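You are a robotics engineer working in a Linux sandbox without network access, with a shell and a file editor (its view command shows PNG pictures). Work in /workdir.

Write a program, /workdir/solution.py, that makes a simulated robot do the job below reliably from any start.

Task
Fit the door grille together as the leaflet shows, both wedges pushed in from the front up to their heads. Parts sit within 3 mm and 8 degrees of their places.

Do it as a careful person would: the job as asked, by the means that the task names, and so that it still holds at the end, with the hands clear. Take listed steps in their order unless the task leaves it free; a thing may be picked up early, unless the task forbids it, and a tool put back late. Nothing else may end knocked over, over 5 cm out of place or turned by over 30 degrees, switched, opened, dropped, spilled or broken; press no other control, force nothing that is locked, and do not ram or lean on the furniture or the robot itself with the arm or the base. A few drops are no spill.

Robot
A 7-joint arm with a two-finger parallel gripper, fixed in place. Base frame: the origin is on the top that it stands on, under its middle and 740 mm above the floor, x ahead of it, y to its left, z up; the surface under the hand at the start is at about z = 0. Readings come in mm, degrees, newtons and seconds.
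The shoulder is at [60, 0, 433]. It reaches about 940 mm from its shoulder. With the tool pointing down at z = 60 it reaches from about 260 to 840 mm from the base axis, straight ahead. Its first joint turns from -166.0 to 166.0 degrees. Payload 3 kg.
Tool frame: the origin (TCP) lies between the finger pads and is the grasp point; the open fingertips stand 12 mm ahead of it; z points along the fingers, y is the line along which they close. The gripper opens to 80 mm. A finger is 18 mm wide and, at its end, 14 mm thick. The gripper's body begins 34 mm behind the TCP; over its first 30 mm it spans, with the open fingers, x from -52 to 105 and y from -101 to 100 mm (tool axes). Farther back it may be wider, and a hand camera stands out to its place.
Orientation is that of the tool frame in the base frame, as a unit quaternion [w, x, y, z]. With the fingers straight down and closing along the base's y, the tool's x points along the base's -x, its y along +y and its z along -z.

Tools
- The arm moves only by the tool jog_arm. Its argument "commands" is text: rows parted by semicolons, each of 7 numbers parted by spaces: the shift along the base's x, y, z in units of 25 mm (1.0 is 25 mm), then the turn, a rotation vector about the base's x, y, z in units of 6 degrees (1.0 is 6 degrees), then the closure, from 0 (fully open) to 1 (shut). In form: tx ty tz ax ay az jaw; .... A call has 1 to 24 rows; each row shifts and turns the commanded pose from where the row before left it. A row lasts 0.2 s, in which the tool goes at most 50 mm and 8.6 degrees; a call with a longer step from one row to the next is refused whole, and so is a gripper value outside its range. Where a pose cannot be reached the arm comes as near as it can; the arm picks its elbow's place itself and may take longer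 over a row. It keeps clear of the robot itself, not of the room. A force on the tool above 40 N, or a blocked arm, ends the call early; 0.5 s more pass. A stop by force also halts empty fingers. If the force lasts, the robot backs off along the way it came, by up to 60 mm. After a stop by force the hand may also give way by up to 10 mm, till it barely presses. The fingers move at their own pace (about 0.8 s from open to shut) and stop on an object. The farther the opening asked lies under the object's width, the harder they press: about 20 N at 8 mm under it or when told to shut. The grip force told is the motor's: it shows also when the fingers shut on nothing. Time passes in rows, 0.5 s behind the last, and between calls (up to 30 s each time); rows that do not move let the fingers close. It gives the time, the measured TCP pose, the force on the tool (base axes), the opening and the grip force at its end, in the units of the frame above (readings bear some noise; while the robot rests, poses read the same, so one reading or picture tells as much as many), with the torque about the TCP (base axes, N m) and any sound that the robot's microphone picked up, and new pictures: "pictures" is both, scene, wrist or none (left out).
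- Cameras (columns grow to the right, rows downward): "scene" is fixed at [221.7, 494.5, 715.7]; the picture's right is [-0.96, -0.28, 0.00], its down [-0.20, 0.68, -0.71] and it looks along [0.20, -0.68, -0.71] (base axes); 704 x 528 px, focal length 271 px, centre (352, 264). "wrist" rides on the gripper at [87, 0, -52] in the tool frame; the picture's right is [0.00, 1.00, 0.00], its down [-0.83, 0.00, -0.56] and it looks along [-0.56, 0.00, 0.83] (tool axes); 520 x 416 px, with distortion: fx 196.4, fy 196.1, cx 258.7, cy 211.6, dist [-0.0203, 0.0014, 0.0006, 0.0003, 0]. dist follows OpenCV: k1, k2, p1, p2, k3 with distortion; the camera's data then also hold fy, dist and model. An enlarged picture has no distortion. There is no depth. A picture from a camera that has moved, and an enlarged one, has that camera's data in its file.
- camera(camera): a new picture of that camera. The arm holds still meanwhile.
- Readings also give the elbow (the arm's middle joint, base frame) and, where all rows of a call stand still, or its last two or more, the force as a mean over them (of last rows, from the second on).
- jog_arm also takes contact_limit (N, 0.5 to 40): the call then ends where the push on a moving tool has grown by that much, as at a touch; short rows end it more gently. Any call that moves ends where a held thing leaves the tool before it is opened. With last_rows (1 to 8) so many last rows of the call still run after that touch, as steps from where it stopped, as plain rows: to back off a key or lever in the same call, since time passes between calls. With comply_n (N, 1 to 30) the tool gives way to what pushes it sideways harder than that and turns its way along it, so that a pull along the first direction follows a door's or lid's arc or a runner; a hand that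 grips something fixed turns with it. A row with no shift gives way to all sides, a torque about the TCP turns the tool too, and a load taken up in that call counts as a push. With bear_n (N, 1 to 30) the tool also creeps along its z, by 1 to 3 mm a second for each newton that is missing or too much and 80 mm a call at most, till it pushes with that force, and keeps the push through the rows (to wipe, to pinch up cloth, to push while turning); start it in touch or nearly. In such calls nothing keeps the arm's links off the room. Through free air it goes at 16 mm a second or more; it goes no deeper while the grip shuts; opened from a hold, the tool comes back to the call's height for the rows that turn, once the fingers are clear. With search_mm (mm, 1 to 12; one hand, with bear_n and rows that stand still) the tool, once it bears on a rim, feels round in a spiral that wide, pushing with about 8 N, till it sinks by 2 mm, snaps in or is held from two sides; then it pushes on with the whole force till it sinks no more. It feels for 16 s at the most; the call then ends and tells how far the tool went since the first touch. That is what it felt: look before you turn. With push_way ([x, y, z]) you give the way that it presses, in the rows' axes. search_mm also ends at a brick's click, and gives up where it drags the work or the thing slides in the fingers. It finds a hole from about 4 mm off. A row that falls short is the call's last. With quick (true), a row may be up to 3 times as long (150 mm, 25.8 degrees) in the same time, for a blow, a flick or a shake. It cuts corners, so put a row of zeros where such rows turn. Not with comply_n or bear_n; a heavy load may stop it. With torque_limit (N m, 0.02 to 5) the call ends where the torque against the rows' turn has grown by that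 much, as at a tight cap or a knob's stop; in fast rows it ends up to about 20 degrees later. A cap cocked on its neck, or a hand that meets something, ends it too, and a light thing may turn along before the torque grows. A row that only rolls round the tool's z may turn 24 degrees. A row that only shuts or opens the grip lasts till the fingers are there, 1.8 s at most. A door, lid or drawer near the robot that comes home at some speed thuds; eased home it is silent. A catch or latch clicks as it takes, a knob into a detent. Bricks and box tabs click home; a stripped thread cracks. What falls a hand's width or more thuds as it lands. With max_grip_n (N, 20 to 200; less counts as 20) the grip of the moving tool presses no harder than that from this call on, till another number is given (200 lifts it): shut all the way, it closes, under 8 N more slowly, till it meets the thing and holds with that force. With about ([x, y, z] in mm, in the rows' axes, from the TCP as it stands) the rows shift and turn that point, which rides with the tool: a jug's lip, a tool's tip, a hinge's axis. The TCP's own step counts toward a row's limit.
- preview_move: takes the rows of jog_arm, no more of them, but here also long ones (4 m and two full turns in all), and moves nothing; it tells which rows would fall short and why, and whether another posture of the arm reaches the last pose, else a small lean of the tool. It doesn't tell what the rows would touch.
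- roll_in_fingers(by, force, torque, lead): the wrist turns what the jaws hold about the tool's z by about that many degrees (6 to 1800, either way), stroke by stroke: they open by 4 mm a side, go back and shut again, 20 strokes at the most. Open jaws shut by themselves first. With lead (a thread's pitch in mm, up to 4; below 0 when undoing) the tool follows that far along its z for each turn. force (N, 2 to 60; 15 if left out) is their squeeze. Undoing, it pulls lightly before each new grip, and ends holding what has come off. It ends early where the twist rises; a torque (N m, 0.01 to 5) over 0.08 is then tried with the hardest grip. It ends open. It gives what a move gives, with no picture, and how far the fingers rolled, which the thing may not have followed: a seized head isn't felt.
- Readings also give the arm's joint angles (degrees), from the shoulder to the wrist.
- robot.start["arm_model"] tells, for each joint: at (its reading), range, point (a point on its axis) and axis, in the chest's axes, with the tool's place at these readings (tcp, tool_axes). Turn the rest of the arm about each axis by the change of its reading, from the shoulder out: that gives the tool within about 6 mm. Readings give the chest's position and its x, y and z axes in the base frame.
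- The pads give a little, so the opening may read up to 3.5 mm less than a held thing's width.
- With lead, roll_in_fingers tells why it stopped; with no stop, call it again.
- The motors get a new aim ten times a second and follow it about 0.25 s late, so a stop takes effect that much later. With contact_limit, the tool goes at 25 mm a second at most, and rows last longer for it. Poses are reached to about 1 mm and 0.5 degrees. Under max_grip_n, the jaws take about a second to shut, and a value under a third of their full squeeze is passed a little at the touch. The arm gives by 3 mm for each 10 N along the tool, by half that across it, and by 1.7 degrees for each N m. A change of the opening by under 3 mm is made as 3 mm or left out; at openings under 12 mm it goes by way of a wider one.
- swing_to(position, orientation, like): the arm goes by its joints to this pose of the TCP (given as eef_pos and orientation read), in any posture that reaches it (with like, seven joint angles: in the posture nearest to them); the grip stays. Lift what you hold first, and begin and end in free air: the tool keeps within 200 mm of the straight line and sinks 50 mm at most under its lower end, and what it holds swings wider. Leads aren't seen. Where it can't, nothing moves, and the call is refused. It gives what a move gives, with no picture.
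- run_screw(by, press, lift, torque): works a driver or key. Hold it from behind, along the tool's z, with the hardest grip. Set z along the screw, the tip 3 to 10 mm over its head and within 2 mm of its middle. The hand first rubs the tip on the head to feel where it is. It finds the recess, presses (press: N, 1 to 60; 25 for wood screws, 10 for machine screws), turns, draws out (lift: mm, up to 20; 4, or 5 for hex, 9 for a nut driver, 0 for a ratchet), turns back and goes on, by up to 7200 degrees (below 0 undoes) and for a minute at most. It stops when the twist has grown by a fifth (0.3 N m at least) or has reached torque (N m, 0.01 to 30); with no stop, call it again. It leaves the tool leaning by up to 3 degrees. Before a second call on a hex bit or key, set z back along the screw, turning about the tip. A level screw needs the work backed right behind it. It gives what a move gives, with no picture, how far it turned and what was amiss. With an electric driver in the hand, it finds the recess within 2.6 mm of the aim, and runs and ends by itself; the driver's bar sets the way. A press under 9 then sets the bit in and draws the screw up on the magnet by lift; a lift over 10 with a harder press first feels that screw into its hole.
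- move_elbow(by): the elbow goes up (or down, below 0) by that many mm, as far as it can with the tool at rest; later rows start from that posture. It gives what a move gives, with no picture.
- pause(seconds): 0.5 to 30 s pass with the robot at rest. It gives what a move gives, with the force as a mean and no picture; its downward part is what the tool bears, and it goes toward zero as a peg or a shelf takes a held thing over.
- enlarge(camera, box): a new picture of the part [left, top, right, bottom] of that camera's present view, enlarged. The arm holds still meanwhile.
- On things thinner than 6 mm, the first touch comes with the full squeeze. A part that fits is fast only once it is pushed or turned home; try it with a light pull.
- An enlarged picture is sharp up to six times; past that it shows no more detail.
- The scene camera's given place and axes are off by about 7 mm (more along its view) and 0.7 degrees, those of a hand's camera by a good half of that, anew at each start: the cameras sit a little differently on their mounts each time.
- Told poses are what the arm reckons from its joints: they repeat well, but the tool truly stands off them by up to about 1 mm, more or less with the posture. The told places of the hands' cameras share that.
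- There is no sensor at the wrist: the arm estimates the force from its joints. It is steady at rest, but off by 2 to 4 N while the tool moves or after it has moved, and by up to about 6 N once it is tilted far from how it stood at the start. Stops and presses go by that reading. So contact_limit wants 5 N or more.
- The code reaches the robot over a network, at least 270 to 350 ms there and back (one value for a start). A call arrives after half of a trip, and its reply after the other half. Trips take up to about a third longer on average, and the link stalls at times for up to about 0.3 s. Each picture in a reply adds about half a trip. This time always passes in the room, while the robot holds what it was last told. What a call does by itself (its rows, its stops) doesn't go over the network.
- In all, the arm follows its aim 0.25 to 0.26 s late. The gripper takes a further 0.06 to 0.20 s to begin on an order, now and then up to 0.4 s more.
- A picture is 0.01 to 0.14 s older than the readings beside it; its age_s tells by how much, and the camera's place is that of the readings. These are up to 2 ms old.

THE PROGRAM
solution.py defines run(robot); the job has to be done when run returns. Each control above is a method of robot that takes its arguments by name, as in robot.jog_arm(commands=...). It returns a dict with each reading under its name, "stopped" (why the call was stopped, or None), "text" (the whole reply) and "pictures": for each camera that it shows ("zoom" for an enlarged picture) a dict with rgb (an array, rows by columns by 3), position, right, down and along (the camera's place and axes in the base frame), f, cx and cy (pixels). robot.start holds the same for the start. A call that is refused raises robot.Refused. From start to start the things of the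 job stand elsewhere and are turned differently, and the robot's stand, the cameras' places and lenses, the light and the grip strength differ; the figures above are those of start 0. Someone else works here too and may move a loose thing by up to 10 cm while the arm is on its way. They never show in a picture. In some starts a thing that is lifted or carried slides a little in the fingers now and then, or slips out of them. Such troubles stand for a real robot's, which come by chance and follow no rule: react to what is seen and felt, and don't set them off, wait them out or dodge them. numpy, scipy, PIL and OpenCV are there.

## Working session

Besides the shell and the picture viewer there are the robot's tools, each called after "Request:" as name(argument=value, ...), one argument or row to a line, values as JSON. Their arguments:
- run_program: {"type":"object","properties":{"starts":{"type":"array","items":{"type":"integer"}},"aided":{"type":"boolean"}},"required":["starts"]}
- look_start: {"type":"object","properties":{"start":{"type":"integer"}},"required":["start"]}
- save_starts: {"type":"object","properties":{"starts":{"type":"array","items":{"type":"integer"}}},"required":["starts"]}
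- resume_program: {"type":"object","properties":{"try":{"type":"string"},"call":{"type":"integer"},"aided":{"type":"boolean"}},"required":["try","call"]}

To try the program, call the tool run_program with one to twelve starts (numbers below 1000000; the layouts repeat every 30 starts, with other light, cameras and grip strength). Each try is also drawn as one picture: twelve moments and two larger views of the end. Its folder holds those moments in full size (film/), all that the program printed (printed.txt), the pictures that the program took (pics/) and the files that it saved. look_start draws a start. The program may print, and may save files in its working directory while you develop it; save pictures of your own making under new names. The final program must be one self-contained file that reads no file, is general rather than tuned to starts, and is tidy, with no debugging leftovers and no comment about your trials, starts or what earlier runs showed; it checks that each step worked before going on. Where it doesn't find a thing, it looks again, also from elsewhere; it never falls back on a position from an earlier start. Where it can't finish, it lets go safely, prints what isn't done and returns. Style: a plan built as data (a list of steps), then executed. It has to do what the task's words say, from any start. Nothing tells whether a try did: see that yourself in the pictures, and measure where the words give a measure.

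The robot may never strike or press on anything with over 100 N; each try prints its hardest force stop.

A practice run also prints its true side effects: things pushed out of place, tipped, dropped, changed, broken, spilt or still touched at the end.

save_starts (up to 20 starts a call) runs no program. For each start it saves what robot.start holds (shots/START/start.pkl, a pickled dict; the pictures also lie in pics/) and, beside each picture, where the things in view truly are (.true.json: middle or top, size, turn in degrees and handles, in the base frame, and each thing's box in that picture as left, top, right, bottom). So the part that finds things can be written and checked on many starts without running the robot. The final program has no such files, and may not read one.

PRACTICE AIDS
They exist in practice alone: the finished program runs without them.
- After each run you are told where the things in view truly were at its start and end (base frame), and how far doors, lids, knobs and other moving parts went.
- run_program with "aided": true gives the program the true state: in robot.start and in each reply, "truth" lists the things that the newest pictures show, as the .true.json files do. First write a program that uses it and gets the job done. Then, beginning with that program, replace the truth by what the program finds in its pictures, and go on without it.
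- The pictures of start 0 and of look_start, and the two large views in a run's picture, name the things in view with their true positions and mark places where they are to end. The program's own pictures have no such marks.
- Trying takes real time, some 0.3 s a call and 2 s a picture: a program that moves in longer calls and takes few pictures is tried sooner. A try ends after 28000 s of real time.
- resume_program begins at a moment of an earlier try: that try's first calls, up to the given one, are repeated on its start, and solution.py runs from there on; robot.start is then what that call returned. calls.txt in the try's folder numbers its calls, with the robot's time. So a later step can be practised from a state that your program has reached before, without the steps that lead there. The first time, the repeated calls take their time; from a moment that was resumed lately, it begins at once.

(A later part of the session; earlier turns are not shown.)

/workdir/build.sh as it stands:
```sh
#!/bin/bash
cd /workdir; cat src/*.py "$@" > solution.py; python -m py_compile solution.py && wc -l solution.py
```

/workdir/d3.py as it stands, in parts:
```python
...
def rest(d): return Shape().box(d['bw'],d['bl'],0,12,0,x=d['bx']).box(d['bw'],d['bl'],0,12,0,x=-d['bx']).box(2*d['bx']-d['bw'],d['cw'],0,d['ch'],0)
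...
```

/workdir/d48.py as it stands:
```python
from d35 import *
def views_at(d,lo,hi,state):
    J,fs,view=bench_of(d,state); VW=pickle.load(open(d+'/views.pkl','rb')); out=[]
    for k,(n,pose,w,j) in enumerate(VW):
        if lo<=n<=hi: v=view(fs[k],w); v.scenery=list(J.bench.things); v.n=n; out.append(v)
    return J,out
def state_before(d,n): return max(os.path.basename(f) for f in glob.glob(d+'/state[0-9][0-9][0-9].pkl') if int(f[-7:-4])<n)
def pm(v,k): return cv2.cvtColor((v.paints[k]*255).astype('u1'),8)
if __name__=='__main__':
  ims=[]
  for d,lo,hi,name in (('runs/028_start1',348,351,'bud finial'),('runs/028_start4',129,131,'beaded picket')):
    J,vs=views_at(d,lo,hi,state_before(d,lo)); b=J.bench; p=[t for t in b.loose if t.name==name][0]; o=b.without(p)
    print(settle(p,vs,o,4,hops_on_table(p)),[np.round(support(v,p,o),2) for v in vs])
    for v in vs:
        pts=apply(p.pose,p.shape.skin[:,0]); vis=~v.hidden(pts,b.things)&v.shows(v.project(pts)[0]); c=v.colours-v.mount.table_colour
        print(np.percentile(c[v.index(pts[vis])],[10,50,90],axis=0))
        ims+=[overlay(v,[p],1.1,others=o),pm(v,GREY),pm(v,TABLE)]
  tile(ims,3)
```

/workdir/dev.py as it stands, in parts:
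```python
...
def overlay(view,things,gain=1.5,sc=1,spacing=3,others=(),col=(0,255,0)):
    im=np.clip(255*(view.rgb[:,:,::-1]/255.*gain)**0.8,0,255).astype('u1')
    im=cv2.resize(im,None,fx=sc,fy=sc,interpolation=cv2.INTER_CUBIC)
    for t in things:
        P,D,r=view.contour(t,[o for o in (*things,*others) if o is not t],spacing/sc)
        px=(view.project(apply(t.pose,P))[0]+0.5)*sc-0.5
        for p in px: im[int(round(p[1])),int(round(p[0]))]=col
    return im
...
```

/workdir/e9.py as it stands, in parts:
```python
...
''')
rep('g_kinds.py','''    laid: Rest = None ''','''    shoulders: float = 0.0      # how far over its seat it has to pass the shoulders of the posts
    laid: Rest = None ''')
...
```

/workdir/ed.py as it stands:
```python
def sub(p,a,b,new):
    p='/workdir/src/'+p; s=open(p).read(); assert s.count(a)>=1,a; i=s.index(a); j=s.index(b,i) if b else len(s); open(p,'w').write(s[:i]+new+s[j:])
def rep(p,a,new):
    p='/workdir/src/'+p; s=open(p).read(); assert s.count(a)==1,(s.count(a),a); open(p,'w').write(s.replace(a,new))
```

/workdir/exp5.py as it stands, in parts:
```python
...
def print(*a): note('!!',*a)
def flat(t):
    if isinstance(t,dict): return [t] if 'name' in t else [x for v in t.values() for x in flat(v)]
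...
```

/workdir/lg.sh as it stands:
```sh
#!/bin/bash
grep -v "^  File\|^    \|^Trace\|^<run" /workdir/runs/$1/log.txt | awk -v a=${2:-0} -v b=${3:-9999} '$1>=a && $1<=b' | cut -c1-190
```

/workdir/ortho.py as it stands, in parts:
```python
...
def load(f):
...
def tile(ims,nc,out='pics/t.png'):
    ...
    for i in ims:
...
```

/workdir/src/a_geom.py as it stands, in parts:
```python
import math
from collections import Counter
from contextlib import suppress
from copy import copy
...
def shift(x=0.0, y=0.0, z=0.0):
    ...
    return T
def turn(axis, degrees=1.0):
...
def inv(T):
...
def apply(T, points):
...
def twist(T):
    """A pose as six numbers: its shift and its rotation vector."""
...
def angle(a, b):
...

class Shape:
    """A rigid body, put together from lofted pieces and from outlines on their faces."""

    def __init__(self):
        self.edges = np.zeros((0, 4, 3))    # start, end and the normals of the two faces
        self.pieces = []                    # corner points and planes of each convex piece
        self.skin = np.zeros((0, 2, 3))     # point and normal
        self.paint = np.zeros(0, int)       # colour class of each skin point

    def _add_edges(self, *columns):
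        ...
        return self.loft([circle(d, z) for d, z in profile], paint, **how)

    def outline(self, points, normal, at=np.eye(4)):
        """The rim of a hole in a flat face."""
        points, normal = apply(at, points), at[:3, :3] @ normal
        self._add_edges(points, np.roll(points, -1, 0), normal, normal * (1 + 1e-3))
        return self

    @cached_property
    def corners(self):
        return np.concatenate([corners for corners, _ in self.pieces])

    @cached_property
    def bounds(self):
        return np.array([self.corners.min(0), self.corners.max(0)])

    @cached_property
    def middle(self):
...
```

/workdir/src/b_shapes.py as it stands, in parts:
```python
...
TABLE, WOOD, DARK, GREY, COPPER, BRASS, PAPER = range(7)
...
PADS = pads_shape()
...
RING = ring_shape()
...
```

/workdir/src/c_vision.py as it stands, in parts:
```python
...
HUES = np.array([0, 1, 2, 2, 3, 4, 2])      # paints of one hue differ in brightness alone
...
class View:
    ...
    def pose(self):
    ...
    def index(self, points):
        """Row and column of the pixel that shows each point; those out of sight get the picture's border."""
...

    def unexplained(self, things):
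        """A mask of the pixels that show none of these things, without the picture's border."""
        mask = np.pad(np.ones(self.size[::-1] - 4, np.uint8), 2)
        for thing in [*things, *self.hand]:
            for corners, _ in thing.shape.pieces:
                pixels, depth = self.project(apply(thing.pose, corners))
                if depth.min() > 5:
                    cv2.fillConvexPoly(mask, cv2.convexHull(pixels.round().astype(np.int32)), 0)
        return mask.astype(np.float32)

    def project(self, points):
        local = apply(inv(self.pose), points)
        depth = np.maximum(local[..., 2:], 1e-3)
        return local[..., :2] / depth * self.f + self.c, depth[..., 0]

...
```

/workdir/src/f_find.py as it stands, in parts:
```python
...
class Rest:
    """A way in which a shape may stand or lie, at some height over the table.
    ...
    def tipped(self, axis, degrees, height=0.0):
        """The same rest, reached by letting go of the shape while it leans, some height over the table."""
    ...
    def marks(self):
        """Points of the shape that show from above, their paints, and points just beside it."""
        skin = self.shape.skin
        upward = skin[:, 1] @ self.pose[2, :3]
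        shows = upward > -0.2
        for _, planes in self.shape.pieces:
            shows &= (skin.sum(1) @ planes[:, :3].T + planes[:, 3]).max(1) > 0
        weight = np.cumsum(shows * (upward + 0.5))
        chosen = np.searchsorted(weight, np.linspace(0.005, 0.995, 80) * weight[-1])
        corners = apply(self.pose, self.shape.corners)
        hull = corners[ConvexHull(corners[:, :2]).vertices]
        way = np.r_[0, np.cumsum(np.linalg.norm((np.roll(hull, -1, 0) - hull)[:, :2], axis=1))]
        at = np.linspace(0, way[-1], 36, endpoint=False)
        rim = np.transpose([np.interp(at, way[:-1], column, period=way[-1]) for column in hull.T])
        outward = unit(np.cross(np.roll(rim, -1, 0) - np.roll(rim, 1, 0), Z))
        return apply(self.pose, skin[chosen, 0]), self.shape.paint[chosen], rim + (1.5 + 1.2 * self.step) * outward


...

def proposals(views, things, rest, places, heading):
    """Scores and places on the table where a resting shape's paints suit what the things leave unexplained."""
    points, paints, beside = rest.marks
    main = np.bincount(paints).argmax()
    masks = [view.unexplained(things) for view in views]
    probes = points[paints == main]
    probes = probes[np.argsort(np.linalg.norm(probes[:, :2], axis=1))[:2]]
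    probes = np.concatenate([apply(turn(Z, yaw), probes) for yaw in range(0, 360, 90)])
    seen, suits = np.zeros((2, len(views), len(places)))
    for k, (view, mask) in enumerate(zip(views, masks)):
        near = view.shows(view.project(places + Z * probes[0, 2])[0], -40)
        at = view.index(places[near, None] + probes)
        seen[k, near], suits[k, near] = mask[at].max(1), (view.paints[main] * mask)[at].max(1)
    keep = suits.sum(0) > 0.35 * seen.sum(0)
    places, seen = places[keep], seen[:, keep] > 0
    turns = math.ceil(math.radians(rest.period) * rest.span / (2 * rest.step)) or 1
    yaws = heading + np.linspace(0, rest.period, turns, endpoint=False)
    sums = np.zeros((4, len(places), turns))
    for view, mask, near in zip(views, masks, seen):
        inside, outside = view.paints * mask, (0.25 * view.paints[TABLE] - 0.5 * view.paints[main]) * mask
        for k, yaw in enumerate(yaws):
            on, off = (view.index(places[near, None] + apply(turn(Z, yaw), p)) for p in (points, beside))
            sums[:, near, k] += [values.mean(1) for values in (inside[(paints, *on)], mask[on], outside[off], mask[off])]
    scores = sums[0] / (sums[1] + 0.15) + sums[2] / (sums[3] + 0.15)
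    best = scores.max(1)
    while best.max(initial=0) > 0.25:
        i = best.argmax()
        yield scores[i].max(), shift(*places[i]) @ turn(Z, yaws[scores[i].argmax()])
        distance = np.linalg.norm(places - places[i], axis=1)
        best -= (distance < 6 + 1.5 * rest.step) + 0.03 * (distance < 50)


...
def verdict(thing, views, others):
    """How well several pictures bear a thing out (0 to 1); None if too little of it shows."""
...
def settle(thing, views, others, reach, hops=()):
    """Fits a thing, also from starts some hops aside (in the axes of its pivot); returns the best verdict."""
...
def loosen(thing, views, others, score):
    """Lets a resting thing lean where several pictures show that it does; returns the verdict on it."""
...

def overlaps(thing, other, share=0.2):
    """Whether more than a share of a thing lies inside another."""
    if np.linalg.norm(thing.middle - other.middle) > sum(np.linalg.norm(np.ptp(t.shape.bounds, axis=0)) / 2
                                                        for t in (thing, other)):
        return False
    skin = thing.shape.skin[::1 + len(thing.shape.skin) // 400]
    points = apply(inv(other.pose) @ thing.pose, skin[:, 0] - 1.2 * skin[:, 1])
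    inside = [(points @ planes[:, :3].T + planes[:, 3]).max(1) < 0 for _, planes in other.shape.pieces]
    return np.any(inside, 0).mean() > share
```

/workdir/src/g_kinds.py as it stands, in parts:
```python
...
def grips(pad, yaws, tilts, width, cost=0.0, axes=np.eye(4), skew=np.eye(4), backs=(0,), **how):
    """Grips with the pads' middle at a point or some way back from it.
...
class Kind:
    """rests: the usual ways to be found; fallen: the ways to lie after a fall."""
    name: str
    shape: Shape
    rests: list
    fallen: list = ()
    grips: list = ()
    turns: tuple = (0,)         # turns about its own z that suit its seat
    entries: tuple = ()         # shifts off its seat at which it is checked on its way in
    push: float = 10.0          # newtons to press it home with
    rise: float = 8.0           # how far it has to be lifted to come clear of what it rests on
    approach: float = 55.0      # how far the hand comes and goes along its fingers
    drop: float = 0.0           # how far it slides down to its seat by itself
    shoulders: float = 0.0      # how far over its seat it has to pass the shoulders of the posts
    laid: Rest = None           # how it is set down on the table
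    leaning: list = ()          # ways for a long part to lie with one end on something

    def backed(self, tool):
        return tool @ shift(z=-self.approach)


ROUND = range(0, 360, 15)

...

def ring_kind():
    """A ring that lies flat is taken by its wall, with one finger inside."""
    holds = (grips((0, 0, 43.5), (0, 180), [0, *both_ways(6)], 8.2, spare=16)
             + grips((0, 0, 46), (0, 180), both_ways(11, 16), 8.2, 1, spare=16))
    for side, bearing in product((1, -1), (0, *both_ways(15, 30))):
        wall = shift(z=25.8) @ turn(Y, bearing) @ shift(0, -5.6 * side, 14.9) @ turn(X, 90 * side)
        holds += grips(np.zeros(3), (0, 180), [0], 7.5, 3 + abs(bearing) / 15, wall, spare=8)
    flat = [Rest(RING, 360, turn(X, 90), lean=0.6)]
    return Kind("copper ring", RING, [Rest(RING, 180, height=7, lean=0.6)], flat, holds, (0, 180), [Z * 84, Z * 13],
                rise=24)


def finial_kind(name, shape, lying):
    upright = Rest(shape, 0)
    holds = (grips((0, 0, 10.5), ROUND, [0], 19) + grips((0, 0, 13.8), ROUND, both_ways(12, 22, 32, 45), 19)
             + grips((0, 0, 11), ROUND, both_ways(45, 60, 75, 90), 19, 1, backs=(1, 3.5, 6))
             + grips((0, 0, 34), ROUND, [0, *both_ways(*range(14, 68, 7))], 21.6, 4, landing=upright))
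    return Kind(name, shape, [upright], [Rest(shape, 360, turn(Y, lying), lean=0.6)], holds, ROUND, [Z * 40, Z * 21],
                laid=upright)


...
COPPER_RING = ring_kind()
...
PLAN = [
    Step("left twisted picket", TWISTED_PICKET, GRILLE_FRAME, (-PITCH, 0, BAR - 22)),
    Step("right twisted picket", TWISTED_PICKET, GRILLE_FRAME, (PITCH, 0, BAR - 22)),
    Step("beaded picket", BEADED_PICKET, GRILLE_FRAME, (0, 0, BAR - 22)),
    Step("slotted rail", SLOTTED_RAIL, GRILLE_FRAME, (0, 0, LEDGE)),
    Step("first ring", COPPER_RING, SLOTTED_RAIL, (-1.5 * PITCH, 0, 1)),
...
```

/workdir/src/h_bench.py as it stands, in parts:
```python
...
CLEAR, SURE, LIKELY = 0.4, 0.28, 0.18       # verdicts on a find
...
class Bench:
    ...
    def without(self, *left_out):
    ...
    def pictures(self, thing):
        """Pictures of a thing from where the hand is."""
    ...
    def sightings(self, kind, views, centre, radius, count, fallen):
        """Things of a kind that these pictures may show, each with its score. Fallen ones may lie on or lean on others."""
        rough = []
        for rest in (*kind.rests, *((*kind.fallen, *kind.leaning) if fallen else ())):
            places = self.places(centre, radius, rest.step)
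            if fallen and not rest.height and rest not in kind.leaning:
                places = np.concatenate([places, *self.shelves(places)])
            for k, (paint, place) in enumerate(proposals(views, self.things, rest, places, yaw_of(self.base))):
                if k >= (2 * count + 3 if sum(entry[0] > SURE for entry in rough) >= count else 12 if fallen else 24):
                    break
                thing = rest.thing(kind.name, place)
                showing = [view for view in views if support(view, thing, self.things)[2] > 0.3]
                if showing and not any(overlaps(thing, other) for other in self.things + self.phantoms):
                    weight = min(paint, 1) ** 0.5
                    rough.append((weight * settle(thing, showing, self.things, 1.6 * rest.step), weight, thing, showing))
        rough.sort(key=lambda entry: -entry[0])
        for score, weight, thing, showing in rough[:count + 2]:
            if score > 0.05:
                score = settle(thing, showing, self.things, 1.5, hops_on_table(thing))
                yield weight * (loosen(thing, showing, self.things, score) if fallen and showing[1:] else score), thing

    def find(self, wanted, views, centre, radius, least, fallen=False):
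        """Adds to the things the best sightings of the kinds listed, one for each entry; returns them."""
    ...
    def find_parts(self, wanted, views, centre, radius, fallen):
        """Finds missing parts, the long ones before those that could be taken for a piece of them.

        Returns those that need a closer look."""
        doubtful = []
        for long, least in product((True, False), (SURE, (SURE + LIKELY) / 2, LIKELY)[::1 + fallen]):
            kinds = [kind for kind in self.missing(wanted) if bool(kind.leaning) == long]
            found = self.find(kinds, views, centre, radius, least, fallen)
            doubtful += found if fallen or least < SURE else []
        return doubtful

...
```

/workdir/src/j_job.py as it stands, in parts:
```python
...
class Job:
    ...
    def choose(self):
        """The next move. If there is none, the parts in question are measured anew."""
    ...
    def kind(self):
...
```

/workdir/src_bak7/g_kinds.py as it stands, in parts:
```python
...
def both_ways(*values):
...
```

```bash
cd /workdir; cp -r src src_bak8; cat ed.py; grep -n "pieces" src/*.py dev.py exp5.py | cut -c1-170; cat d52.py; ./lg.sh 030_start5 | grep -n -m3 -B6 "no way" | cut -c1-190 | head -30;  ./lg.sh 030_start16 | grep -m1 -B6 "no way" | cut -c1-190; ls runs/030_start5/state* runs/030_start16/state* | tr '\n' ' '
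```

```text
def sub(p,a,b,new):
    p='/workdir/src/'+p; s=open(p).read(); assert s.count(a)>=1,a; i=s.index(a); j=s.index(b,i) if b else len(s); open(p,'w').write(s[:i]+new+s[j:])
def rep(p,a,new):
    p='/workdir/src/'+p; s=open(p).read(); assert s.count(a)==1,(s.count(a),a); open(p,'w').write(s.replace(a,new))
src/a_geom.py:81:# Shapes: edges to match with pictures, convex pieces that hide and block
src/a_geom.py:94:    """A rigid body, put together from lofted pieces and from outlines on their faces."""
src/a_geom.py:98:        self.pieces = []                    # corner points and planes of each convex piece
src/a_geom.py:120:                self.pieces.append((corners, np.unique(ConvexHull(corners).equations.round(4), axis=0)))
src/a_geom.py:152:        return np.concatenate([corners for corners, _ in self.pieces])
src/a_geom.py:165:        return np.array([(*c.mean(0), np.linalg.norm(c - c.mean(0), axis=1).max()) for c, _ in self.pieces])
src/c_vision.py:118:            for corners, _ in thing.shape.pieces:
src/c_vision.py:151:            to_pieces, radii = thing.shape.spheres[:, :3] - eye, thing.shape.spheres[:, 3]
src/c_vision.py:152:            grazed = (to_pieces ** 2).sum(1) - (unit(ends - eye) @ to_pieces.T) ** 2 < radii ** 2
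src/c_vision.py:154:                near, planes = np.flatnonzero(grazed[:, k] & ~out), thing.shape.pieces[k][1]
src/e_arm.py:116:        views = [self.view(apply(self.pose, corners * (2, 1, 2))) for corners, _ in PADS.pieces]
src/f_find.py:38:        for _, planes in self.shape.pieces:
src/f_find.py:179:    inside = [(points @ planes[:, :3].T + planes[:, 3]).max(1) < 0 for _, planes in other.shape.pieces]
src/h_bench.py:187:        pieces = ndimage.label(ndimage.binary_opening(bare, iterations=1))[0]
src/h_bench.py:188:        near = pieces[np.linalg.norm(self.cells - self.base[:3, 3], axis=2) < 250]
src/h_bench.py:189:        self.bare = np.isin(pieces, near[near > 0])
src/h_bench.py:202:            for corners, _ in thing.shape.pieces:
from d48 import *
d='runs/030_start4'; J,vs=views_at(d,266,274,'state_end.pkl'); b=J.bench
for v in vs: v.scenery=None
print([(t.name,apply(inv(b.base),t.middle).round(),round(yaw_of(inv(b.base)@t.pose))) for t in b.things if t.name not in KINDS])
print([t for t in J.truth if t['name']=='copper ring'][-1])
tile([overlay(v,[t for t in b.things if t.name in('ring tray','picket rack')],1.2) for v in vs],2)
for s,t in b.sightings(COPPER_RING,vs,np.array([710,-65,0]),60,1,True): print(s,t.middle,twist(t.pose))
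42-154 427s   stop: row 17: the force on the tool changed by as much  [-1.4 0.1 0.3]
43-154 427s  pressed [-1.1 0.4 0 0 0.3 -0.2] F [-1.4 0.1 0.3]
44-158 430s  look_over beaded picket [0 0.1 0.7] 0.66 TRUE [-0.4 0.1 0] tilt 0/0
45-158 430s STEP slotted rail cpu 168
46-162 463s  find ['slotte'] slotte [-13 -46 9.1] TRUE [0 0.1 -0.1] tilt 26/25
47-162 463s  examine slotted rail 0.73 [-13 -46 9.1] TRUE [0 0.1 -0.1] tilt 26/25
48:162 463s !! slotted rail: there is no way to take it
49-162 463s STEP slotted rail cpu 200
50-169 514s  find ['slotte'] slotte [-12 -46 8.4] TRUE [0.2 -0.2 0.6] tilt 26/23
51-169 514s  examine slotted rail 0.78 [-12 -46 8.4] TRUE [0.2 -0.2 0.6] tilt 26/23
52:169 514s !! slotted rail: there is no way to take it
53-169 514s STEP slotted rail cpu 232
54-174 550s  find ['slotte'] slotte [-13 -46 8.5] TRUE [0 0.2 0.5] tilt 26/27
55-174 550s  examine slotted rail 0.72 [-13 -46 8.5] TRUE [0 0.2 0.5] tilt 26/27
56:174 550s !! slotted rail: there is no way to take it
132 343s   stop: row 17: the force on the tool changed by as much  [1.1 0.6 2.1]
132 343s  pressed [-0.2 0.7 0.2 0.1 -0.1 -0.4] F [1.1 0.6 2.1]
136 346s  look_over beaded picket [0 -0.1 1.1] 0.60 TRUE [-0.4 0.1 0] tilt 0/0
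136 346s STEP slotted rail cpu 146
142 392s  find ['slotte'] slotte [16 -46 9.1] TRUE [-0.4 0.6 -0.1] tilt 27/27
142 392s  examine slotted rail 0.79 [16 -46 9.1] TRUE [-0.4 0.6 -0.1] tilt 27/27
142 392s !! slotted rail: there is no way to take it
runs/030_start16/state036.pkl runs/030_start16/state086.pkl runs/030_start16/state111.pkl runs/030_start16/state136.pkl runs/030_start16/state142.pkl runs/030_start16/state147.pkl runs/030_start16/state154.pkl runs/030_start16/state159.pkl runs/030_start16/state165.pkl runs/030_start16/state171.pkl runs/030_start16/state176.pkl runs/030_start16/state_end.pkl runs/030_start5/state040.pkl runs/030_start5/state108.pkl runs/030_start5/state133.pkl runs/030_start5/state158.pkl runs/030_start5/state162.pkl runs/030_start5/state169.pkl runs/030_start5/state174.pkl runs/030_start5/state178.pkl runs/030_start5/state184.pkl runs/030_start5/state188.pkl runs/030_start5/state195.pkl runs/030_start5/state_end.pkl 
```

```bash
cd /workdir; python - <<'E'
from ed import *
rep('a_geom.py',"from collections import Counter\n","from collections import Counter, namedtuple\n")
rep('a_geom.py','''class Shape:
    """A rigid body''','''Piece = namedtuple("Piece", "corners planes paint")


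class Shape:
    """A rigid body''')
rep('a_geom.py',"self.pieces = []                    # corner points and planes of each convex piece","self.pieces = []                    # convex, each of one paint")
rep('a_geom.py',"self.pieces.append((corners, np.unique(ConvexHull(corners).equations.round(4), axis=0)))","self.pieces.append(Piece(corners, np.unique(ConvexHull(corners).equations.round(4), axis=0), paint))")
rep('a_geom.py',"[corners for corners, _ in self.pieces]","[piece.corners for piece in self.pieces]")
rep('a_geom.py',"for c, _ in self.pieces])","for c, *_ in self.pieces])")
rep('a_geom.py','''    @cached_property
    def corners(self):''','''    def contains(self, points):
        return np.any([(points @ planes[:, :3].T + planes[:, 3]).max(-1) < 0 for _, planes, _ in self.pieces], 0)

    @cached_property
    def corners(self):''')
sub('c_vision.py','    def unexplained(self, things):','    def project(self','''    def cover(self, things, paint=None):
        """For each pixel, how high a point must lie to show over these things.

        The hand and the picture's border cover everything, and so do pieces that look like a paint."""
        layers = []
        for thing in [*things, *self.hand]:
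            for piece in thing.shape.pieces:
                corners = apply(thing.pose, piece.corners)
                pixels, depth = self.project(corners)
                opaque = thing in self.hand or (paint is not None and HUES[piece.paint] == HUES[paint])
                if depth.min() > 5:
                    layers.append((1e4 if opaque else corners[:, 2].max(), pixels.round().astype(np.int32)))
        heights = np.pad(np.full(self.size[::-1] - 4, -1e4, np.float32), 2, constant_values=1e4)
        for height, pixels in sorted(layers, key=lambda layer: layer[0]):
            cv2.fillConvexPoly(heights, cv2.convexHull(pixels), height - 0.5)
        return heights

    def unexplained(self, things):
        """A mask of the pixels that show none of these things."""
        return (self.cover(things) < -1).astype(np.float32)

''')
rep('c_vision.py',"thing.shape.pieces[k][1]","thing.shape.pieces[k].planes")
rep('e_arm.py',"corners * (2, 1, 2))) for corners, _ in PADS.pieces]","piece.corners * (2, 1, 2))) for piece in PADS.pieces]")
rep('f_find.py','''        shows = upward > -0.2
        for _, planes in self.shape.pieces:
            shows &= (skin.sum(1) @ planes[:, :3].T + planes[:, 3]).max(1) > 0
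''','''        shows = (upward > -0.2) & ~self.shape.contains(skin.sum(1))
''')
sub('f_find.py','    inside = [(points @ planes',None,'''    return other.shape.contains(points).mean() > share
''')
sub('f_find.py','def proposals(','    scores = sums[0]','''def proposals(views, things, rest, places, heading):
    """Scores and places where a resting shape's paints suit what the things leave uncovered."""
    points, paints, beside = rest.marks
    main = np.bincount(paints).argmax()
    covers = [view.cover(things, main) for view in views]

    def sample(view, cover, where, pictures, *which):
        at = view.index(where)
        shows = cover[at] < where[..., 2]
        return pictures[(*which, *at)] * shows, shows

    probes = points[paints == main]
    probes = probes[np.argsort(np.linalg.norm(probes[:, :2], axis=1))[:2]]
    probes = np.concatenate([apply(turn(Z, yaw), probes) for yaw in range(0, 360, 90)])
    suits, seen = found = np.zeros((2, len(views), len(places)))
    for k, (view, cover) in enumerate(zip(views, covers)):
        near = view.shows(view.project(places + Z * probes[0, 2])[0], -40)
        found[:, k, near] = np.max(sample(view, cover, places[near, None] + probes, view.paints, main), 2)
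    keep = suits.sum(0) > 0.35 * seen.sum(0)
    places, seen = places[keep], seen[:, keep] > 0
    turns = math.ceil(math.radians(rest.period) * rest.span / (2 * rest.step)) or 1
    yaws = heading + np.linspace(0, rest.period, turns, endpoint=False)
    sums = np.zeros((4, len(places), turns))
    for view, cover, near in zip(views, covers, seen):
        ground = 0.25 * view.paints[[TABLE, WOOD]].max(0).astype(np.float32) - 0.5 * view.paints[main]
        for k, yaw in enumerate(yaws):
            on, off = (places[near, None] + apply(turn(Z, yaw), p) for p in (points, beside))
            sums[:, near, k] += [values.mean(1, float) for values in (*sample(view, cover, on, view.paints, paints),
                                                                      *sample(view, cover, off, ground))]
''')
rep('h_bench.py','''            for corners, _ in thing.shape.pieces:
                corners = apply(thing.pose, corners)
''','''            for piece in thing.shape.pieces:
                corners = apply(thing.pose, piece.corners)
''')
E
./build.sh; export OMP_NUM_THREADS=1 OPENBLAS_NUM_THREADS=1; time python d52.py; head -20 dev.py; ls d*.py | tail -30 | tr '\n' ' '
```

```text
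2082 solution.py
[('stand', array([ 492., -192.,  250.]), -180), ('frame', array([-2., -1., 97.]), 0), ('leaflet', array([-41., 208., 133.]), -11), ('picket rack', array([-290.,   34.,   15.]), 0), ('ring tray', array([-280.,  -97.,    7.]), 0), ('rail rest', array([  -0., -130.,    6.]), 0)]
{'name': 'copper ring', 'centre': [710.0, -65.0, 19.0], 'size': [37.0, 10.0, 45.0], 'yaw': 179.0, 'tilt': 92, 'foot_top_z': [13.0, 24.0]}
0.5645495231504506 [709.71 -64.87  18.7 ] [709.34 -87.09  18.97   1.17 127.61 126.08]
0.29361963767633553 [710.68 -57.71  18.7 ] [717.91 -36.69  18.77  89.28 -14.91 -14.9 ]
0.1246686075650106 [703.02 -71.75  29.23] [702.92 -71.8    7.    -0.27   0.18 -58.88]
import json,glob,sys,pickle,time,os
for _f in sorted(glob.glob('/workdir/src/*.py')): exec(compile(open(_f).read(),_f,'exec'))
from ortho import load,tile,ortho
np.set_printoptions(precision=2,suppress=True,linewidth=180)
def overlay(view,things,gain=1.5,sc=1,spacing=3,others=(),col=(0,255,0)):
    im=np.clip(255*(view.rgb[:,:,::-1]/255.*gain)**0.8,0,255).astype('u1')
    im=cv2.resize(im,None,fx=sc,fy=sc,interpolation=cv2.INTER_CUBIC)
    for t in things:
        P,D,r=view.contour(t,[o for o in (*things,*others) if o is not t],spacing/sc)
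        px=(view.project(apply(t.pose,P))[0]+0.5)*sc-0.5
        for p in px: im[int(round(p[1])),int(round(p[0]))]=col
    return im
def label(im,s):
    cv2.putText(im,str(s),(5,18),0,0.55,(0,255,255),1); return im
SH={'twisted picket':TWISTED,'beaded picket':BEADED,'slotted rail':SLOTTED,'cap rail':CAP,'copper ring':RING,'brass wedge':WEDGE,'ball finial':BALL,'bud finial':BUD,'leaflet':LEAFLET}
def truth(s):
    T=json.load(open(f'/workdir/shots/{s%30}/pics/000_scene.true.json'))['things']
    out=[]
    for t in T:
        if t['name'] in SH:
d32.py d33.py d34.py d35.py d36.py d37.py d38.py d39.py d4.py d40.py d41.py d42.py d43.py d44.py d45.py d46.py d47.py d48.py d49.py d5.py d50.py d51.py d52.py d53.py d6.py d7.py d8.py d9.py dev.py dims.py 
real	0m5.343s
user	0m5.187s
sys	0m0.120s
```

```bash
cd /workdir; python - <<'E'
from ed import *
rep('f_find.py','def overlaps(','''def tell_apart(thing, views, others, score, lookalikes):
    """Tries a thing in the other poses in which it looks much the same; returns the best verdict."""
    trials = [replace(thing, pose=thing.pose @ alike, pivot=inv(alike) @ thing.pivot) for alike in lookalikes]
    for trial in trials:
        if trial.corners[:, 2].min() > -2 and (better := settle(trial, views, others, 1.5)) > score:
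            score, thing.pose, thing.pivot = better, trial.pose, trial.pivot
    return score


def overlaps(''')
rep('h_bench.py','''                yield weight * (loosen(thing, showing, self.things, score) if fallen and showing[1:] else score), thing
''','''                if fallen and showing[1:]:
                    score = loosen(thing, showing, self.things, score)
                    score = tell_apart(thing, showing, self.things, score, kind.lookalikes)
                yield weight * score, thing
''')
rep('g_kinds.py','''    leaning: list = ()          # ways for a long part to lie with one end on something
''','''    leaning: list = ()          # ways for a long part to lie with one end on something
    lookalikes: list = ()       # poses, in its own frame, in which it looks much the same

    @property
    def long(self):
        return bool(self.leaning)
''')
rep('h_bench.py',"if bool(kind.leaning) == long]","if kind.long == long]")
sub('g_kinds.py','def ring_kind():','def finial_kind','''def ring_kind():
    """A ring that lies flat is taken by its wall, with one finger inside. One that stands on its rim is laid flat."""
    rolls = [shift(z=25.8) @ turn(Y, roll) @ shift(z=-25.8) for roll in both_ways(*np.arange(26.5, 180, 26.5))]
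    holds = (grips((0, 0, 43.5), (0, 180), [0, *both_ways(6)], 8.2, spare=16)
             + grips((0, 0, 46), (0, 180), both_ways(11, 16), 8.2, 1, spare=16))
    for side, bearing in product((1, -1), (0, *both_ways(15, 30))):
        wall = shift(z=25.8) @ turn(Y, bearing) @ shift(0, -5.6 * side, 14.9) @ turn(X, 90 * side)
        holds += grips(np.zeros(3), (0, 180), [0], 7.5, 3 + abs(bearing) / 15, wall, spare=8)
    for roll in rolls[2:]:
        holds += grips(apply(roll, (0, 0, 44)), (0, 180), [0, *both_ways(15)], 8.2, 3, turn(twist(roll)[3:]), spare=16,
                       landing=Rest(RING, 360, turn(X, 90) @ inv(roll)).tipped(X, -89))
    fallen = [Rest(RING, 360, turn(X, 90), lean=0.6), Rest(RING, 360, turn(Y, 53), lean=2)]
    return Kind("copper ring", RING, [Rest(RING, 180, height=7, lean=0.6)], fallen, holds, (0, 180), [Z * 84, Z * 13],
                rise=24, lookalikes=rolls)


''')
E
./build.sh; ./lg.sh 030_start6 385 430 | cut -c1-170
```

```text
2103 solution.py
393 1015s  find ['copper'] copper [-317 -110 29] TRUE [2.5 -2.7 0.8] tilt 55/0
397 1031s  find ['copper'] copper [-323 -107 29] TRUE [-3.0 0.4 0.9] tilt 55/1
397 1031s  examine copper ring 0.70 [-323 -107 29] TRUE [-3.0 0.4 0.9] tilt 55/1
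397 1031s TAKE copper ring [792 154 29] cost 9.2 tilt 1 
399 1046s  confirm copper ring True 0.62 [-1.2 -0.4 0 -0.2 -0.1 0.8] TRUE [-4.2 0 0.9] tilt 55/1
404 1056s  width 7.7
408 1062s  sight 0.80 free 0.80 [-0.7 -0.9 -3.9] hand [-0.7 -0.2 -0.9 -3.9] base [0.3 -0.2 0] TRUE [-2.8 -0.6 1.1] tilt 55/3
411 1068s  sight 0.00 free 0.80 - hand [-0.7 -0.2 -0.9 -3.9] base [-0.7 -0.4 0.1] TRUE [-2.9 -0.7 1.4] tilt 51/0
413 1072s   stop: row 10: the force on the tool changed by as much  [3.8 3.5 -1.2]
413 1072s  pressed [-1.6 -0.1 1.1 -0.3 0.4 0.1] F [3.8 3.5 -1.2]
416 1076s  look_over third ring [-0.1 -0.3 -0.9] 0.40 TRUE [-0.7 0.3 2.3] tilt 52/0
416 1076s STEP fourth ring cpu 277
416 1076s TAKE copper ring [709 171 29] cost 10.5 tilt 6 
420 1086s  confirm copper ring True 0.73 [-0.8 0.8 0 0.5 0 3.0] TRUE [-0.2 -0.4 -0.2] tilt 0/0
425 1096s  width 7.7
429 1101s  sight 0.77 free 0.80 [0.1 0.9 0.3] hand [0.4 -0.2 0 -0.1] base [0.2 -0.2 0] TRUE [-0.7 -1.1 0.1] tilt 1/0
```

```bash
cd /workdir; cat > d54.py <<'E'
from d48 import *
d='runs/030_start6'; J,vs=views_at(d,394,397,state_before(d,394)); b=J.bench
print([v.n for v in vs],[t.name for t in b.loose])
t0=time.time()
for s,t in b.sightings(COPPER_RING,vs,np.array([792,154,0]),35,1,True): print(s,t.middle,angle(t.pose[:3,2],Z))
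print(time.time()-t0)
b.find([COPPER_RING],vs,np.array([792,154,0]),35,LIKELY,True); p=b.things[-1]
ims=[overlay(v,[p],1.2,others=b.without(p)) for v in vs]
m=J.choose(); print(m.part.middle,m.cost,angle((m.part.pose@m.grip.pose)[:3,2],-Z),m.laid)
# seated checks
VW=pickle.load(open(d+'/views.pkl','rb'))
for lo,hi,st,ks in ((414,416,'state416.pkl',(6,)),(434,444,state_before(d,460),(4,5,6,7))):
    J,vs=views_at(d,lo,hi,st); b=J.bench; print([v.n for v in vs])
    for k in ks:
      p=J.fitted[PLAN[k]]
      for V in ([vs] if k==6 and lo==414 else [vs[:1],vs[1:3]]):
        t=replace(p,slack=(.2,.2,2.2,.05,.05,.05)); s=settle(t,V,b.without(p),2)
        out=[]
        for al in COPPER_RING.lookalikes:
            u=replace(t,pose=t.pose@al,pivot=inv(al)); out.append(settle(u,V,b.without(p),1.5))
        print(k,round(s,2),np.array(out))
    ims+=[overlay(v,[J.fitted[PLAN[6]]],1.2) for v in vs[-2:]]
tile(ims,3)
E
export OMP_NUM_THREADS=1 OPENBLAS_NUM_THREADS=1; python d54.py
```

```text
[395, 397] ['cap rail', 'bud finial', 'ball finial', 'copper ring', 'ball finial', 'brass wedge', 'brass wedge']
0.6870004819826828 [789.26 153.92  29.98] 55.91341357042163
0.6952458382898996 [789.25 154.12  30.51] 54.69287031514478
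0.5800536437192462 [793.94 153.83  28.79] 28.133811407230827
5.805898427963257
[709.45 171.08  29.22] 9.178416299771484 0.158897148884415 None
[416]
6 0.59 [0.   0.81 0.   0.79 0.   0.67 0.   0.26 0.71 0.41 0.56 0.27]
[437, 439, 441, 443]
4 0.0 [0. 0. 0. 0. 0. 0. 0. 0. 0. 0. 0. 0.]
4 0.63 [0.49 0.54 0.47 0.49 0.48 0.44 0.43 0.4  0.42 0.4  0.38 0.43]
5 0.0 [0. 0. 0. 0. 0. 0. 0. 0. 0. 0. 0. 0.]
5 0.66 [0.59 0.58 0.48 0.53 0.5  0.48 0.48 0.45 0.43 0.42 0.45 0.47]
6 0.0 [0. 0. 0. 0. 0. 0. 0. 0. 0. 0. 0. 0.]
6 0.51 [0.58 0.61 0.56 0.66 0.61 0.57 0.53 0.55 0.46 0.52 0.41 0.47]
7 0.0 [0.   0.   0.   0.   0.   0.45 0.   0.22 0.   0.3  0.   0.29]
7 0.66 [0.6  0.55 0.49 0.48 0.48 0.48 0.44 0.5  0.39 0.48 0.41 0.44]
```

View /workdir/pics/t.png

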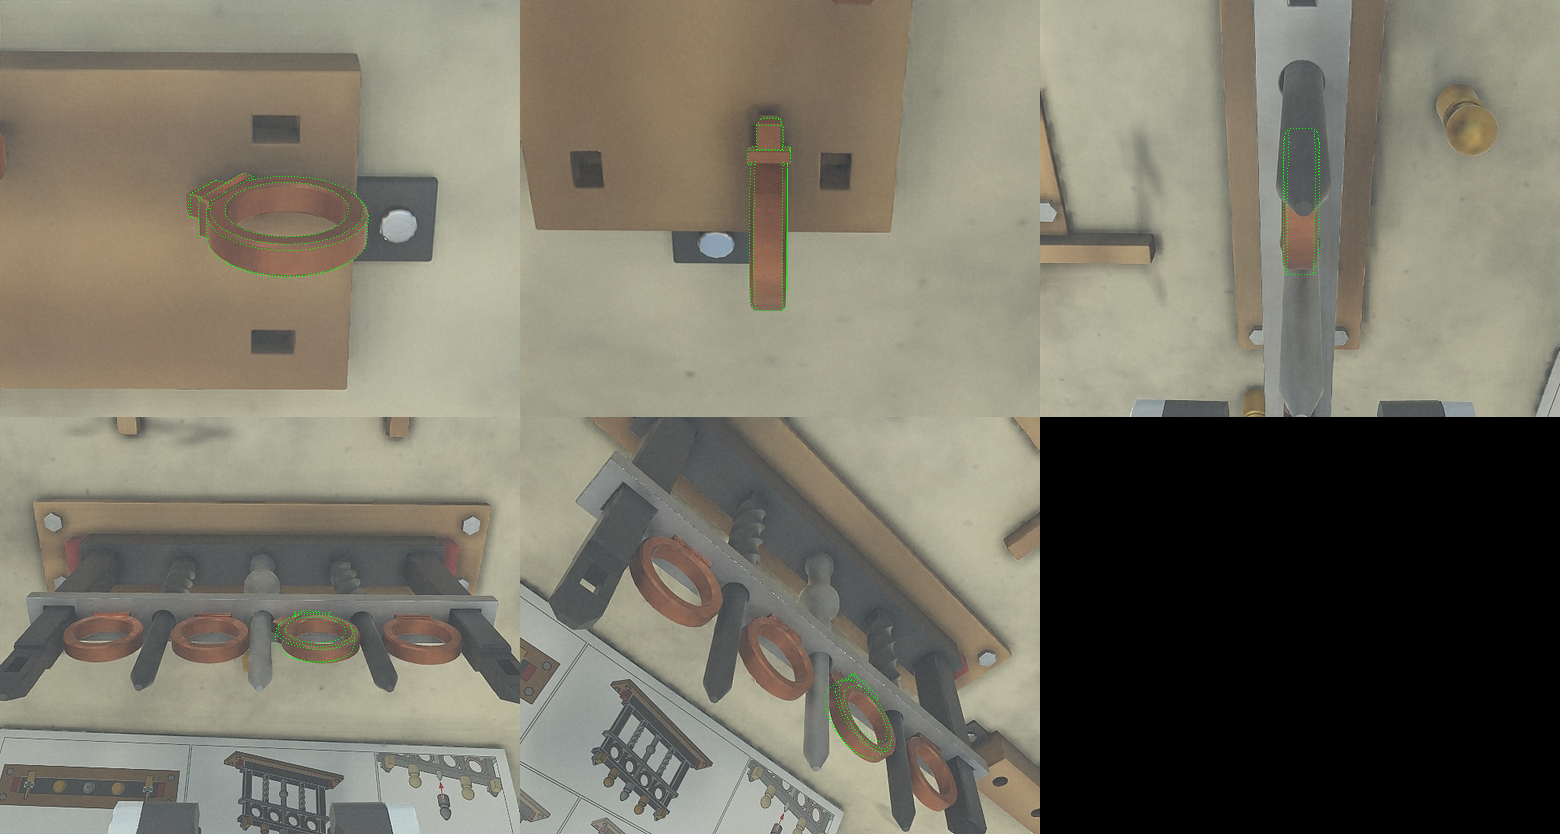

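```bash
cd /workdir; python - <<'E'
import glob,pickle,numpy as np
np.set_printoptions(precision=0,suppress=True,linewidth=200)
for f in sorted(glob.glob('runs/02[89]*/views.pkl')+glob.glob('runs/030*/views.pkl')):
    V=pickle.load(open(f,'rb')); s=[(n,p[:3,3],j) for n,p,w,j in V if j[5]<18 or abs(j[4])>70]
    last=None
    for n,p,j in s:
        if last is None or np.abs(j-last).max()>5: print(f[5:16],n,p,j)
        last=j
E
```

```text
028_start1/ 39 [449. 145.  81.] [ 20.  30.   0. 148.  -1.   2.  27.]
028_start1/ 48 [450. 264.  28.] [  34.   42.   -0.  134.    1.    4. -146.]
028_start1/ 53 [451. 265.  68.] [  34.   35.    0.  137.   -1.    8. -145.]
028_start1/ 94 [420.  43. 200.] [  10.   -0.   -3.  163.    0.   17. -173.]
028_start1/ 165 [545.  45. 175.] [   6.   18.   -0.  143.   -4.   13. -172.]
028_start1/ 169 [539.  45. 213.] [   4.   11.    2.  145.   -3.   18. -172.]
028_start1/ 204 [445.  44. 175.] [   5.    8.    2.  158.   -2.   14. -171.]
028_start1/ 239 [471. 206.  78.] [  25.   33.    1.  140.   -5.    8. -150.]
028_start1/ 261 [471.  45. 210.] [   8.    3.   -1.  157.   -3.   14. -172.]
028_start1/ 266 [451.  45. 231.] [  18.   -3.  -17.  166.  -28.    2. -153.]
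028_start1/ 272 [296. 233.  46.] [ 50.  32.  -4. 151.  -7.  11.  -7.]
028_start1/ 313 [367. -69.  69.] [-14.  29.   4. 163.   9. -12. -65.]
028_start1/ 331 [255. -81.  68.] [ -29.   25.    4.  168.    1.   10. -175.]
028_start1/ 367 [ 466. -149.  185.] [-22.  11.   3. 151.  18.  16. -81.]
028_start10 39 [486. 154.  80.] [  20.   32.    0.  141.    1.    7. -161.]
028_start10 48 [469. 266.  29.] [ 33.  43.  -0. 131.   0.   6.  32.]
028_start10 53 [470. 266.  68.] [ 34.  36.  -0. 134.   0.   9.  32.]
028_start10 94 [419.  46. 200.] [   9.    0.   -2.  163.    1.   17. -174.]
028_start10 127 [470. 267.  68.] [  31.   36.    1.  134.   -3.   10. -145.]
028_start10 183 [443.  46. 175.] [   6.    8.    1.  158.    0.   14. -174.]
028_start10 204 [494.  46. 175.] [   6.   13.   -0.  149.   -0.   18. -174.]
028_start10 223 [543.  47. 175.] [   4.   18.    1.  144.   -4.   13. -172.]
028_start10 234 [468. 208.  78.] [  25.   33.    1.  140.   -5.    7. -150.]
028_start10 259 [314. 185.  47.] [ 45.  32.  -9. 154. -25.   8.  -8.]
028_start10 279 [281. 273.  47.] [ 76.  36. -22. 151. -31.   2. -34.]
028_start10 300 [ 382. -103.   71.] [-41.  31.  26. 153.  58.  -1.  28.]
028_start3/ 46 [ 126. -448.   80.] [ -82.   32.    0.  141.   -2.    7. -168.]
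028_start3/ 55 [ 263. -471.   28.] [ -67.   44.    0.  126.   -1.   10. -156.]
028_start3/ 60 [ 264. -472.   68.] [ -68.   38.    1.  129.   -2.   13. -155.]
028_start3/ 101 [  45. -421.  200.] [ -86.    7.   -4.  158.    7.    5. -187.]
028_start3/ 106 [  44. -411.  226.] [ -91.    0.   -1.  160.    2.   10. -184.]
028_start3/ 135 [ 264. -472.   68.] [ -67.   38.    0.  129.   -1.   13. -156.]
028_start3/ 173 [  44. -546.  175.] [ -91.   24.   -0.  132.    1.   18. -183.]
028_start3/ 209 [  45. -445.  175.] [ -89.   14.   -2.  151.    4.    9. -185.]
028_start3/ 213 [  44. -440.  216.] [ -89.    6.   -3.  153.    2.   16. -184.]
028_start3/ 248 [ 206. -472.   78.] [ -73.   35.    0.  134.   -2.   11. -161.]
028_start3/ 272 [ 249. -216.   46.] [-18.  35. -16. 160.  14.  -3. -55.]
028_start3/ 291 [ 258. -287.   47.] [-47.  33.  -6. 149.  -9.  13. -12.]
028_start3/ 312 [ -24. -297.   69.] [-106.   29.    1.  164.    3.  -13.  -63.]
028_start3/ 332 [  89. -280.   71.] [-93.  26.  12. 161.  37.   3.   2.]
028_start3/ 353 [ -23. -391.   71.] [-113.   31.   14.  145.   53.    6. -138.]
028_start4/ 50 [432. -76. 200.] [ -7.   2.  -2. 161.  33.  14.  95.]
028_start4/ 54 [363. 100. 200.] [ 21.  -6.   1. 170.  36.  14.  78.]
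028_start4/ 63 [450. -49.  80.] [  -8.   28.   -0.  152.   -6.    0. -182.]
028_start4/ 73 [ 110. -336.   28.] [-82.  39.   2. 155.   6. -14. -71.]
028_start4/ 78 [ 110. -336.   68.] [-82.  30.   2. 159.   5.  -8. -70.]
028_start6/ 39 [425. 175. 173.] [ 31.  10.  -7. 155. -20.  13.  89.]
028_start6/ 43 [486. 121.  70.] [ 18.  33.  -2. 141.  -3.   9.  23.]
028_start6/ 49 [496. 119.  71.] [  16.   33.   -1.  141.   -5.    6. -160.]
028_start6/ 57 [497. 119.  72.] [ 17.  33.  -2. 140.  -3.   7.  18.]
028_start6/ 65 [452. 120.  72.] [  18.   31.   -2.  148.   -6.    2. -157.]
028_start6/ 73 [452. 120.  72.] [ 19.  31.  -2. 148.  -4.   1.  22.]
028_start6/ 118 [420.  46. 199.] [   8.   -0.   -1.  163.    1.   17. -174.]
028_start6/ 148 [532. 119. 192.] [  16.   15.   -2.  145.   -8.   11. -158.]
028_start6/ 150 [436. 177. 175.] [ 28.  11.  -4. 153. -20.  15.  89.]
028_start6/ 155 [398. 145.  65.] [ 33.  31.  -3. 145. -99.  34.  -6.]
028_start9/ 50 [ 358. -334.   69.] [-46.  34.  -3. 142.  -5.   5.   2.]
028_start9/ 195 [ 347. -423.  175.] [ -55.   20.   -1.  138.    7.   15. -197.]
028_start9/ 234 [ 276. -354.  174.] [ -57.   11.   -1.  153.    2.   16. -196.]
028_start9/ 267 [ 409. -256.   78.] [ -37.   31.    1.  145.   -2.    4. -170.]
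028_start9/ 296 [ 234. -159.   46.] [ -7.  37. -24. 168. -14. -13. -36.]
028_start9/ 317 [ 350. -153.   46.] [-55.  36.  25. 153.  46.  -1.  23.]
028_start9/ 337 [ 424. -153.   69.] [ -24.   31.   -0.  150.   -6.   -2. -154.]
028_start9/ 357 [  39. -281.   71.] [-123.   31.   32.  159.   63.   -5.    7.]
028_start9/ 377 [286. -75.  71.] [-33.  26.  16. 168.  25.  -4.   2.]
030_start11 50 [ 276. -369.   80.] [-59.  30.  -0. 146.   2.   4. -26.]
030_start11 60 [-137. -322.   29.] [-122.   39.    2.  149.    7.   -8. -188.]
030_start11 65 [-137. -323.   68.] [-120.   30.    0.  153.    6.   -3. -186.]
030_start11 112 [ 188. -408.  212.] [-70.   5.  -3. 157.  -1.   8.   3.]
030_start11 122 [ 185. -396.  244.] [-67.  -3.  -6. 160.  -4.  13.   6.]
030_start11 151 [-143. -332.   71.] [-120.   30.   -1.  146.    2.   14.   -2.]
030_start11 154 [-118. -289.   71.] [-120.   27.   -1.  155.    2.    7.   -3.]
030_start11 157 [-139. -324.   68.] [-121.   30.    0.  153.    2.   -3.   -3.]
030_start11 306 [ 337. -328.   78.] [-49.  31.  -0. 145.  -0.   4.  -4.]
030_start11 413 [ 360. -333.  173.] [-49.  14.   1. 150.   1.   9.  -4.]
030_start11 415 [ 438. -373.   47.] [-30.  44. -12. 122. -22.  18. -63.]
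030_start12 43 [417.  76.  80.] [  12.   28.    0.  156.   -2.   -3. -167.]
030_start12 59 [391. 145. 179.] [ 26.   5.  -5. 163. -27.  11.  93.]
030_start12 63 [447.  84.  80.] [  11.   29.    1.  151.    1.    0. -168.]
030_start12 148 [420.  -7. 201.] [   3.   -0.   -4.  163.   -1.   17. -195.]
030_start12 206 [494.  -6. 175.] [  -2.   13.    1.  153.   -1.    8. -180.]
030_start12 211 [488.  -5. 216.] [  -3.    4.    2.  155.   -0.   15. -180.]
030_start12 247 [394.  -6. 175.] [   1.    3.   -1.  167.    0.   10. -180.]
030_start12 284 [419. 154.  77.] [  24.   29.   -0.  152.    2.   -0. -158.]
030_start12 365 [296. 194. 172.] [  48.    0.   -7.  169.   15.   16. -153.]
030_start12 393 [260. 118.  71.] [ 39.  25.  -5. 170.   1.  -4. -12.]
030_start12 415 [278. -96.  71.] [-53.  30.  32. 167.  50.  -8.   2.]
030_start12 439 [382. -75.  89.] [ -21.   24.    9.  152.   80.   18. -167.]
030_start16 42 [ 235. -353.   70.] [-63.  31.  -0. 151.   0.  -1. -25.]
030_start16 58 [ 283. -399.  188.] [-62.  13.   2. 147.  25.  17.  96.]
030_start16 60 [ 244. -317.  173.] [-55.   7.  -9. 164. -22.   4.  49.]
030_start16 104 [ 188. -406.  200.] [-71.   7.  -2. 157.  -4.   6.   7.]
030_start16 110 [ 185. -396.  222.] [-72.   1.  -1. 160.  -1.   9.   4.]
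030_start16 142 [ 303. -340.  173.] [-48.  12.  -7. 152. -17.  16.  97.]
030_start16 147 [ 186. -341.  173.] [-66.   6.   1. 164.  24.   4. -44.]
030_start16 154 [ 283. -398.  189.] [-61.  13.   1. 147.  26.  17.  95.]
030_start16 156 [ 245. -316.  171.] [-54.   7.  -9. 164. -22.   4.  48.]
030_start16 159 [ 186. -340.  172.] [-65.   7.   0. 164.  28.   4. -47.]
030_start16 163 [ 283. -398.  188.] [-63.  13.   3. 147.  24.  17.  97.]
030_start16 165 [ 245. -316.  173.] [-56.   7.  -8. 164. -24.   4.  50.]
030_start16 171 [ 303. -340.  173.] [-50.  12.  -5. 152. -19.  16.  98.]
030_start16 176 [ 186. -341.  173.] [-68.   6.   2. 164.  23.   4. -43.]
030_start16 183 [ 283. -399.  189.] [-62.  13.   2. 147.  26.  17.  96.]
030_start2/ 64 [482. -84.  70.] [-10.  32.  -1. 144.  -2.   3.  -8.]
030_start2/ 80 [ 171. -270.   82.] [-67.  26.  -1. 168.  -0. -15. -68.]
030_start2/ 184 [ 470. -155.  170.] [-20.  14.  -1. 149.  -1.  18. -19.]
030_start2/ 295 [ 546. -155.  180.] [-19.  20.   2. 139.   5.  16. -23.]
030_start2/ 310 [469.   7.  78.] [  1.  30.   0. 149.  -0.   1.   1.]
030_start2/ 365 [405.  55.  44.] [  9.  35.  -0. 155.  -1. -11. -39.]
030_start2/ 388 [298. -80.  70.] [-17.  25.  -2. 167.  -3.  -0.  -1.]
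030_start4/ 44 [362.  99. 201.] [ 21.  -6.   0. 170.  36.  14.  77.]
030_start4/ 46 [406. -20. 184.] [  1.   2.  -6. 164. -23.  14. 107.]
030_start4/ 57 [450. -50.  80.] [  -9.   29.    0.  152.   -7.   -0. -182.]
030_start4/ 68 [ 110. -336.   28.] [-83.  39.   2. 155.   4. -14. -70.]
030_start4/ 73 [ 110. -335.   71.] [-81.  29.   1. 160.   4.  -8. -69.]
030_start4/ 177 [ 470. -155.  171.] [-19.  14.  -1. 148.   1.  18. -21.]
030_start5/ 44 [ 302. -388.   80.] [ -62.   32.    2.  140.   -8.    8. -191.]
030_start5/ 59 [ 350. -380.  195.] [-53.  14.   2. 144.  22.  18. 107.]
030_start5/ 61 [ 312. -297.  180.] [-48.   8.  -5. 160. -21.   9.  59.]
030_start5/ 64 [ 312. -380.   80.] [ -60.   32.    2.  141.   -6.    8. -188.]
030_start5/ 126 [ 187. -407.  200.] [-71.   7.  -2. 157.  -1.   6.   4.]
030_start5/ 132 [ 185. -397.  226.] [-70.   1.  -2. 160.  -2.  10.   3.]
030_start5/ 160 [ 323. -360.  172.] [-49.  15.  -5. 147. -16.  18.  96.]
030_start5/ 171 [ 264. -335.  172.] [-54.   9.  -7. 159. -18.   6.  47.]
030_start5/ 184 [ 322. -361.  172.] [-48.  15.  -6. 147. -15.  18.  96.]
030_start5/ 197 [ 264. -336.  172.] [-54.   9.  -6. 159. -18.   6.  47.]
030_start6/ 46 [483. 117.  70.] [ 22.  33.  -6. 142. -10.   6.  25.]
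030_start6/ 105 [419.  45. 200.] [   8.   -0.   -1.  163.   -0.   17. -173.]
030_start6/ 175 [470.  45. 170.] [  7.  12.  -1. 155.  -1.  11.   7.]
030_start6/ 231 [-189.  288.  268.] [  42.   98.   99.  143.  -79.  111. -108.]
030_start6/ 363 [445.  46. 175.] [   6.    8.    1.  158.    0.   14. -174.]
030_start6/ 411 [495.  46. 176.] [   4.   13.    1.  151.   -4.   12. -170.]
030_start6/ 432 [544.  46. 174.] [   5.   18.    0.  144.   -3.   12. -173.]
030_start6/ 437 [539.  45. 216.] [   4.   10.    1.  146.   -3.   18. -173.]
030_start6/ 446 [469. 207.  78.] [  25.   32.    1.  140.   -5.    7. -150.]
030_start6/ 472 [234. 253.  46.] [ 61.  32.  -4. 155.  -3.   8.  -6.]
030_start6/ 512 [285. 190.  47.] [ 73.  36. -21. 160.  -2.  -4. -49.]
030_start6/ 535 [277.  73.  71.] [  17.   25.    6.  170.   16.   -4. -189.]
030_start6/ 579 [299. 138.  71.] [ -2.  30.  21. 167.   1. -10.  61.]
030_start6/ 601 [333. 283.  69.] [  46.   31.   -0.  151.   -4.   -2. -146.]
```

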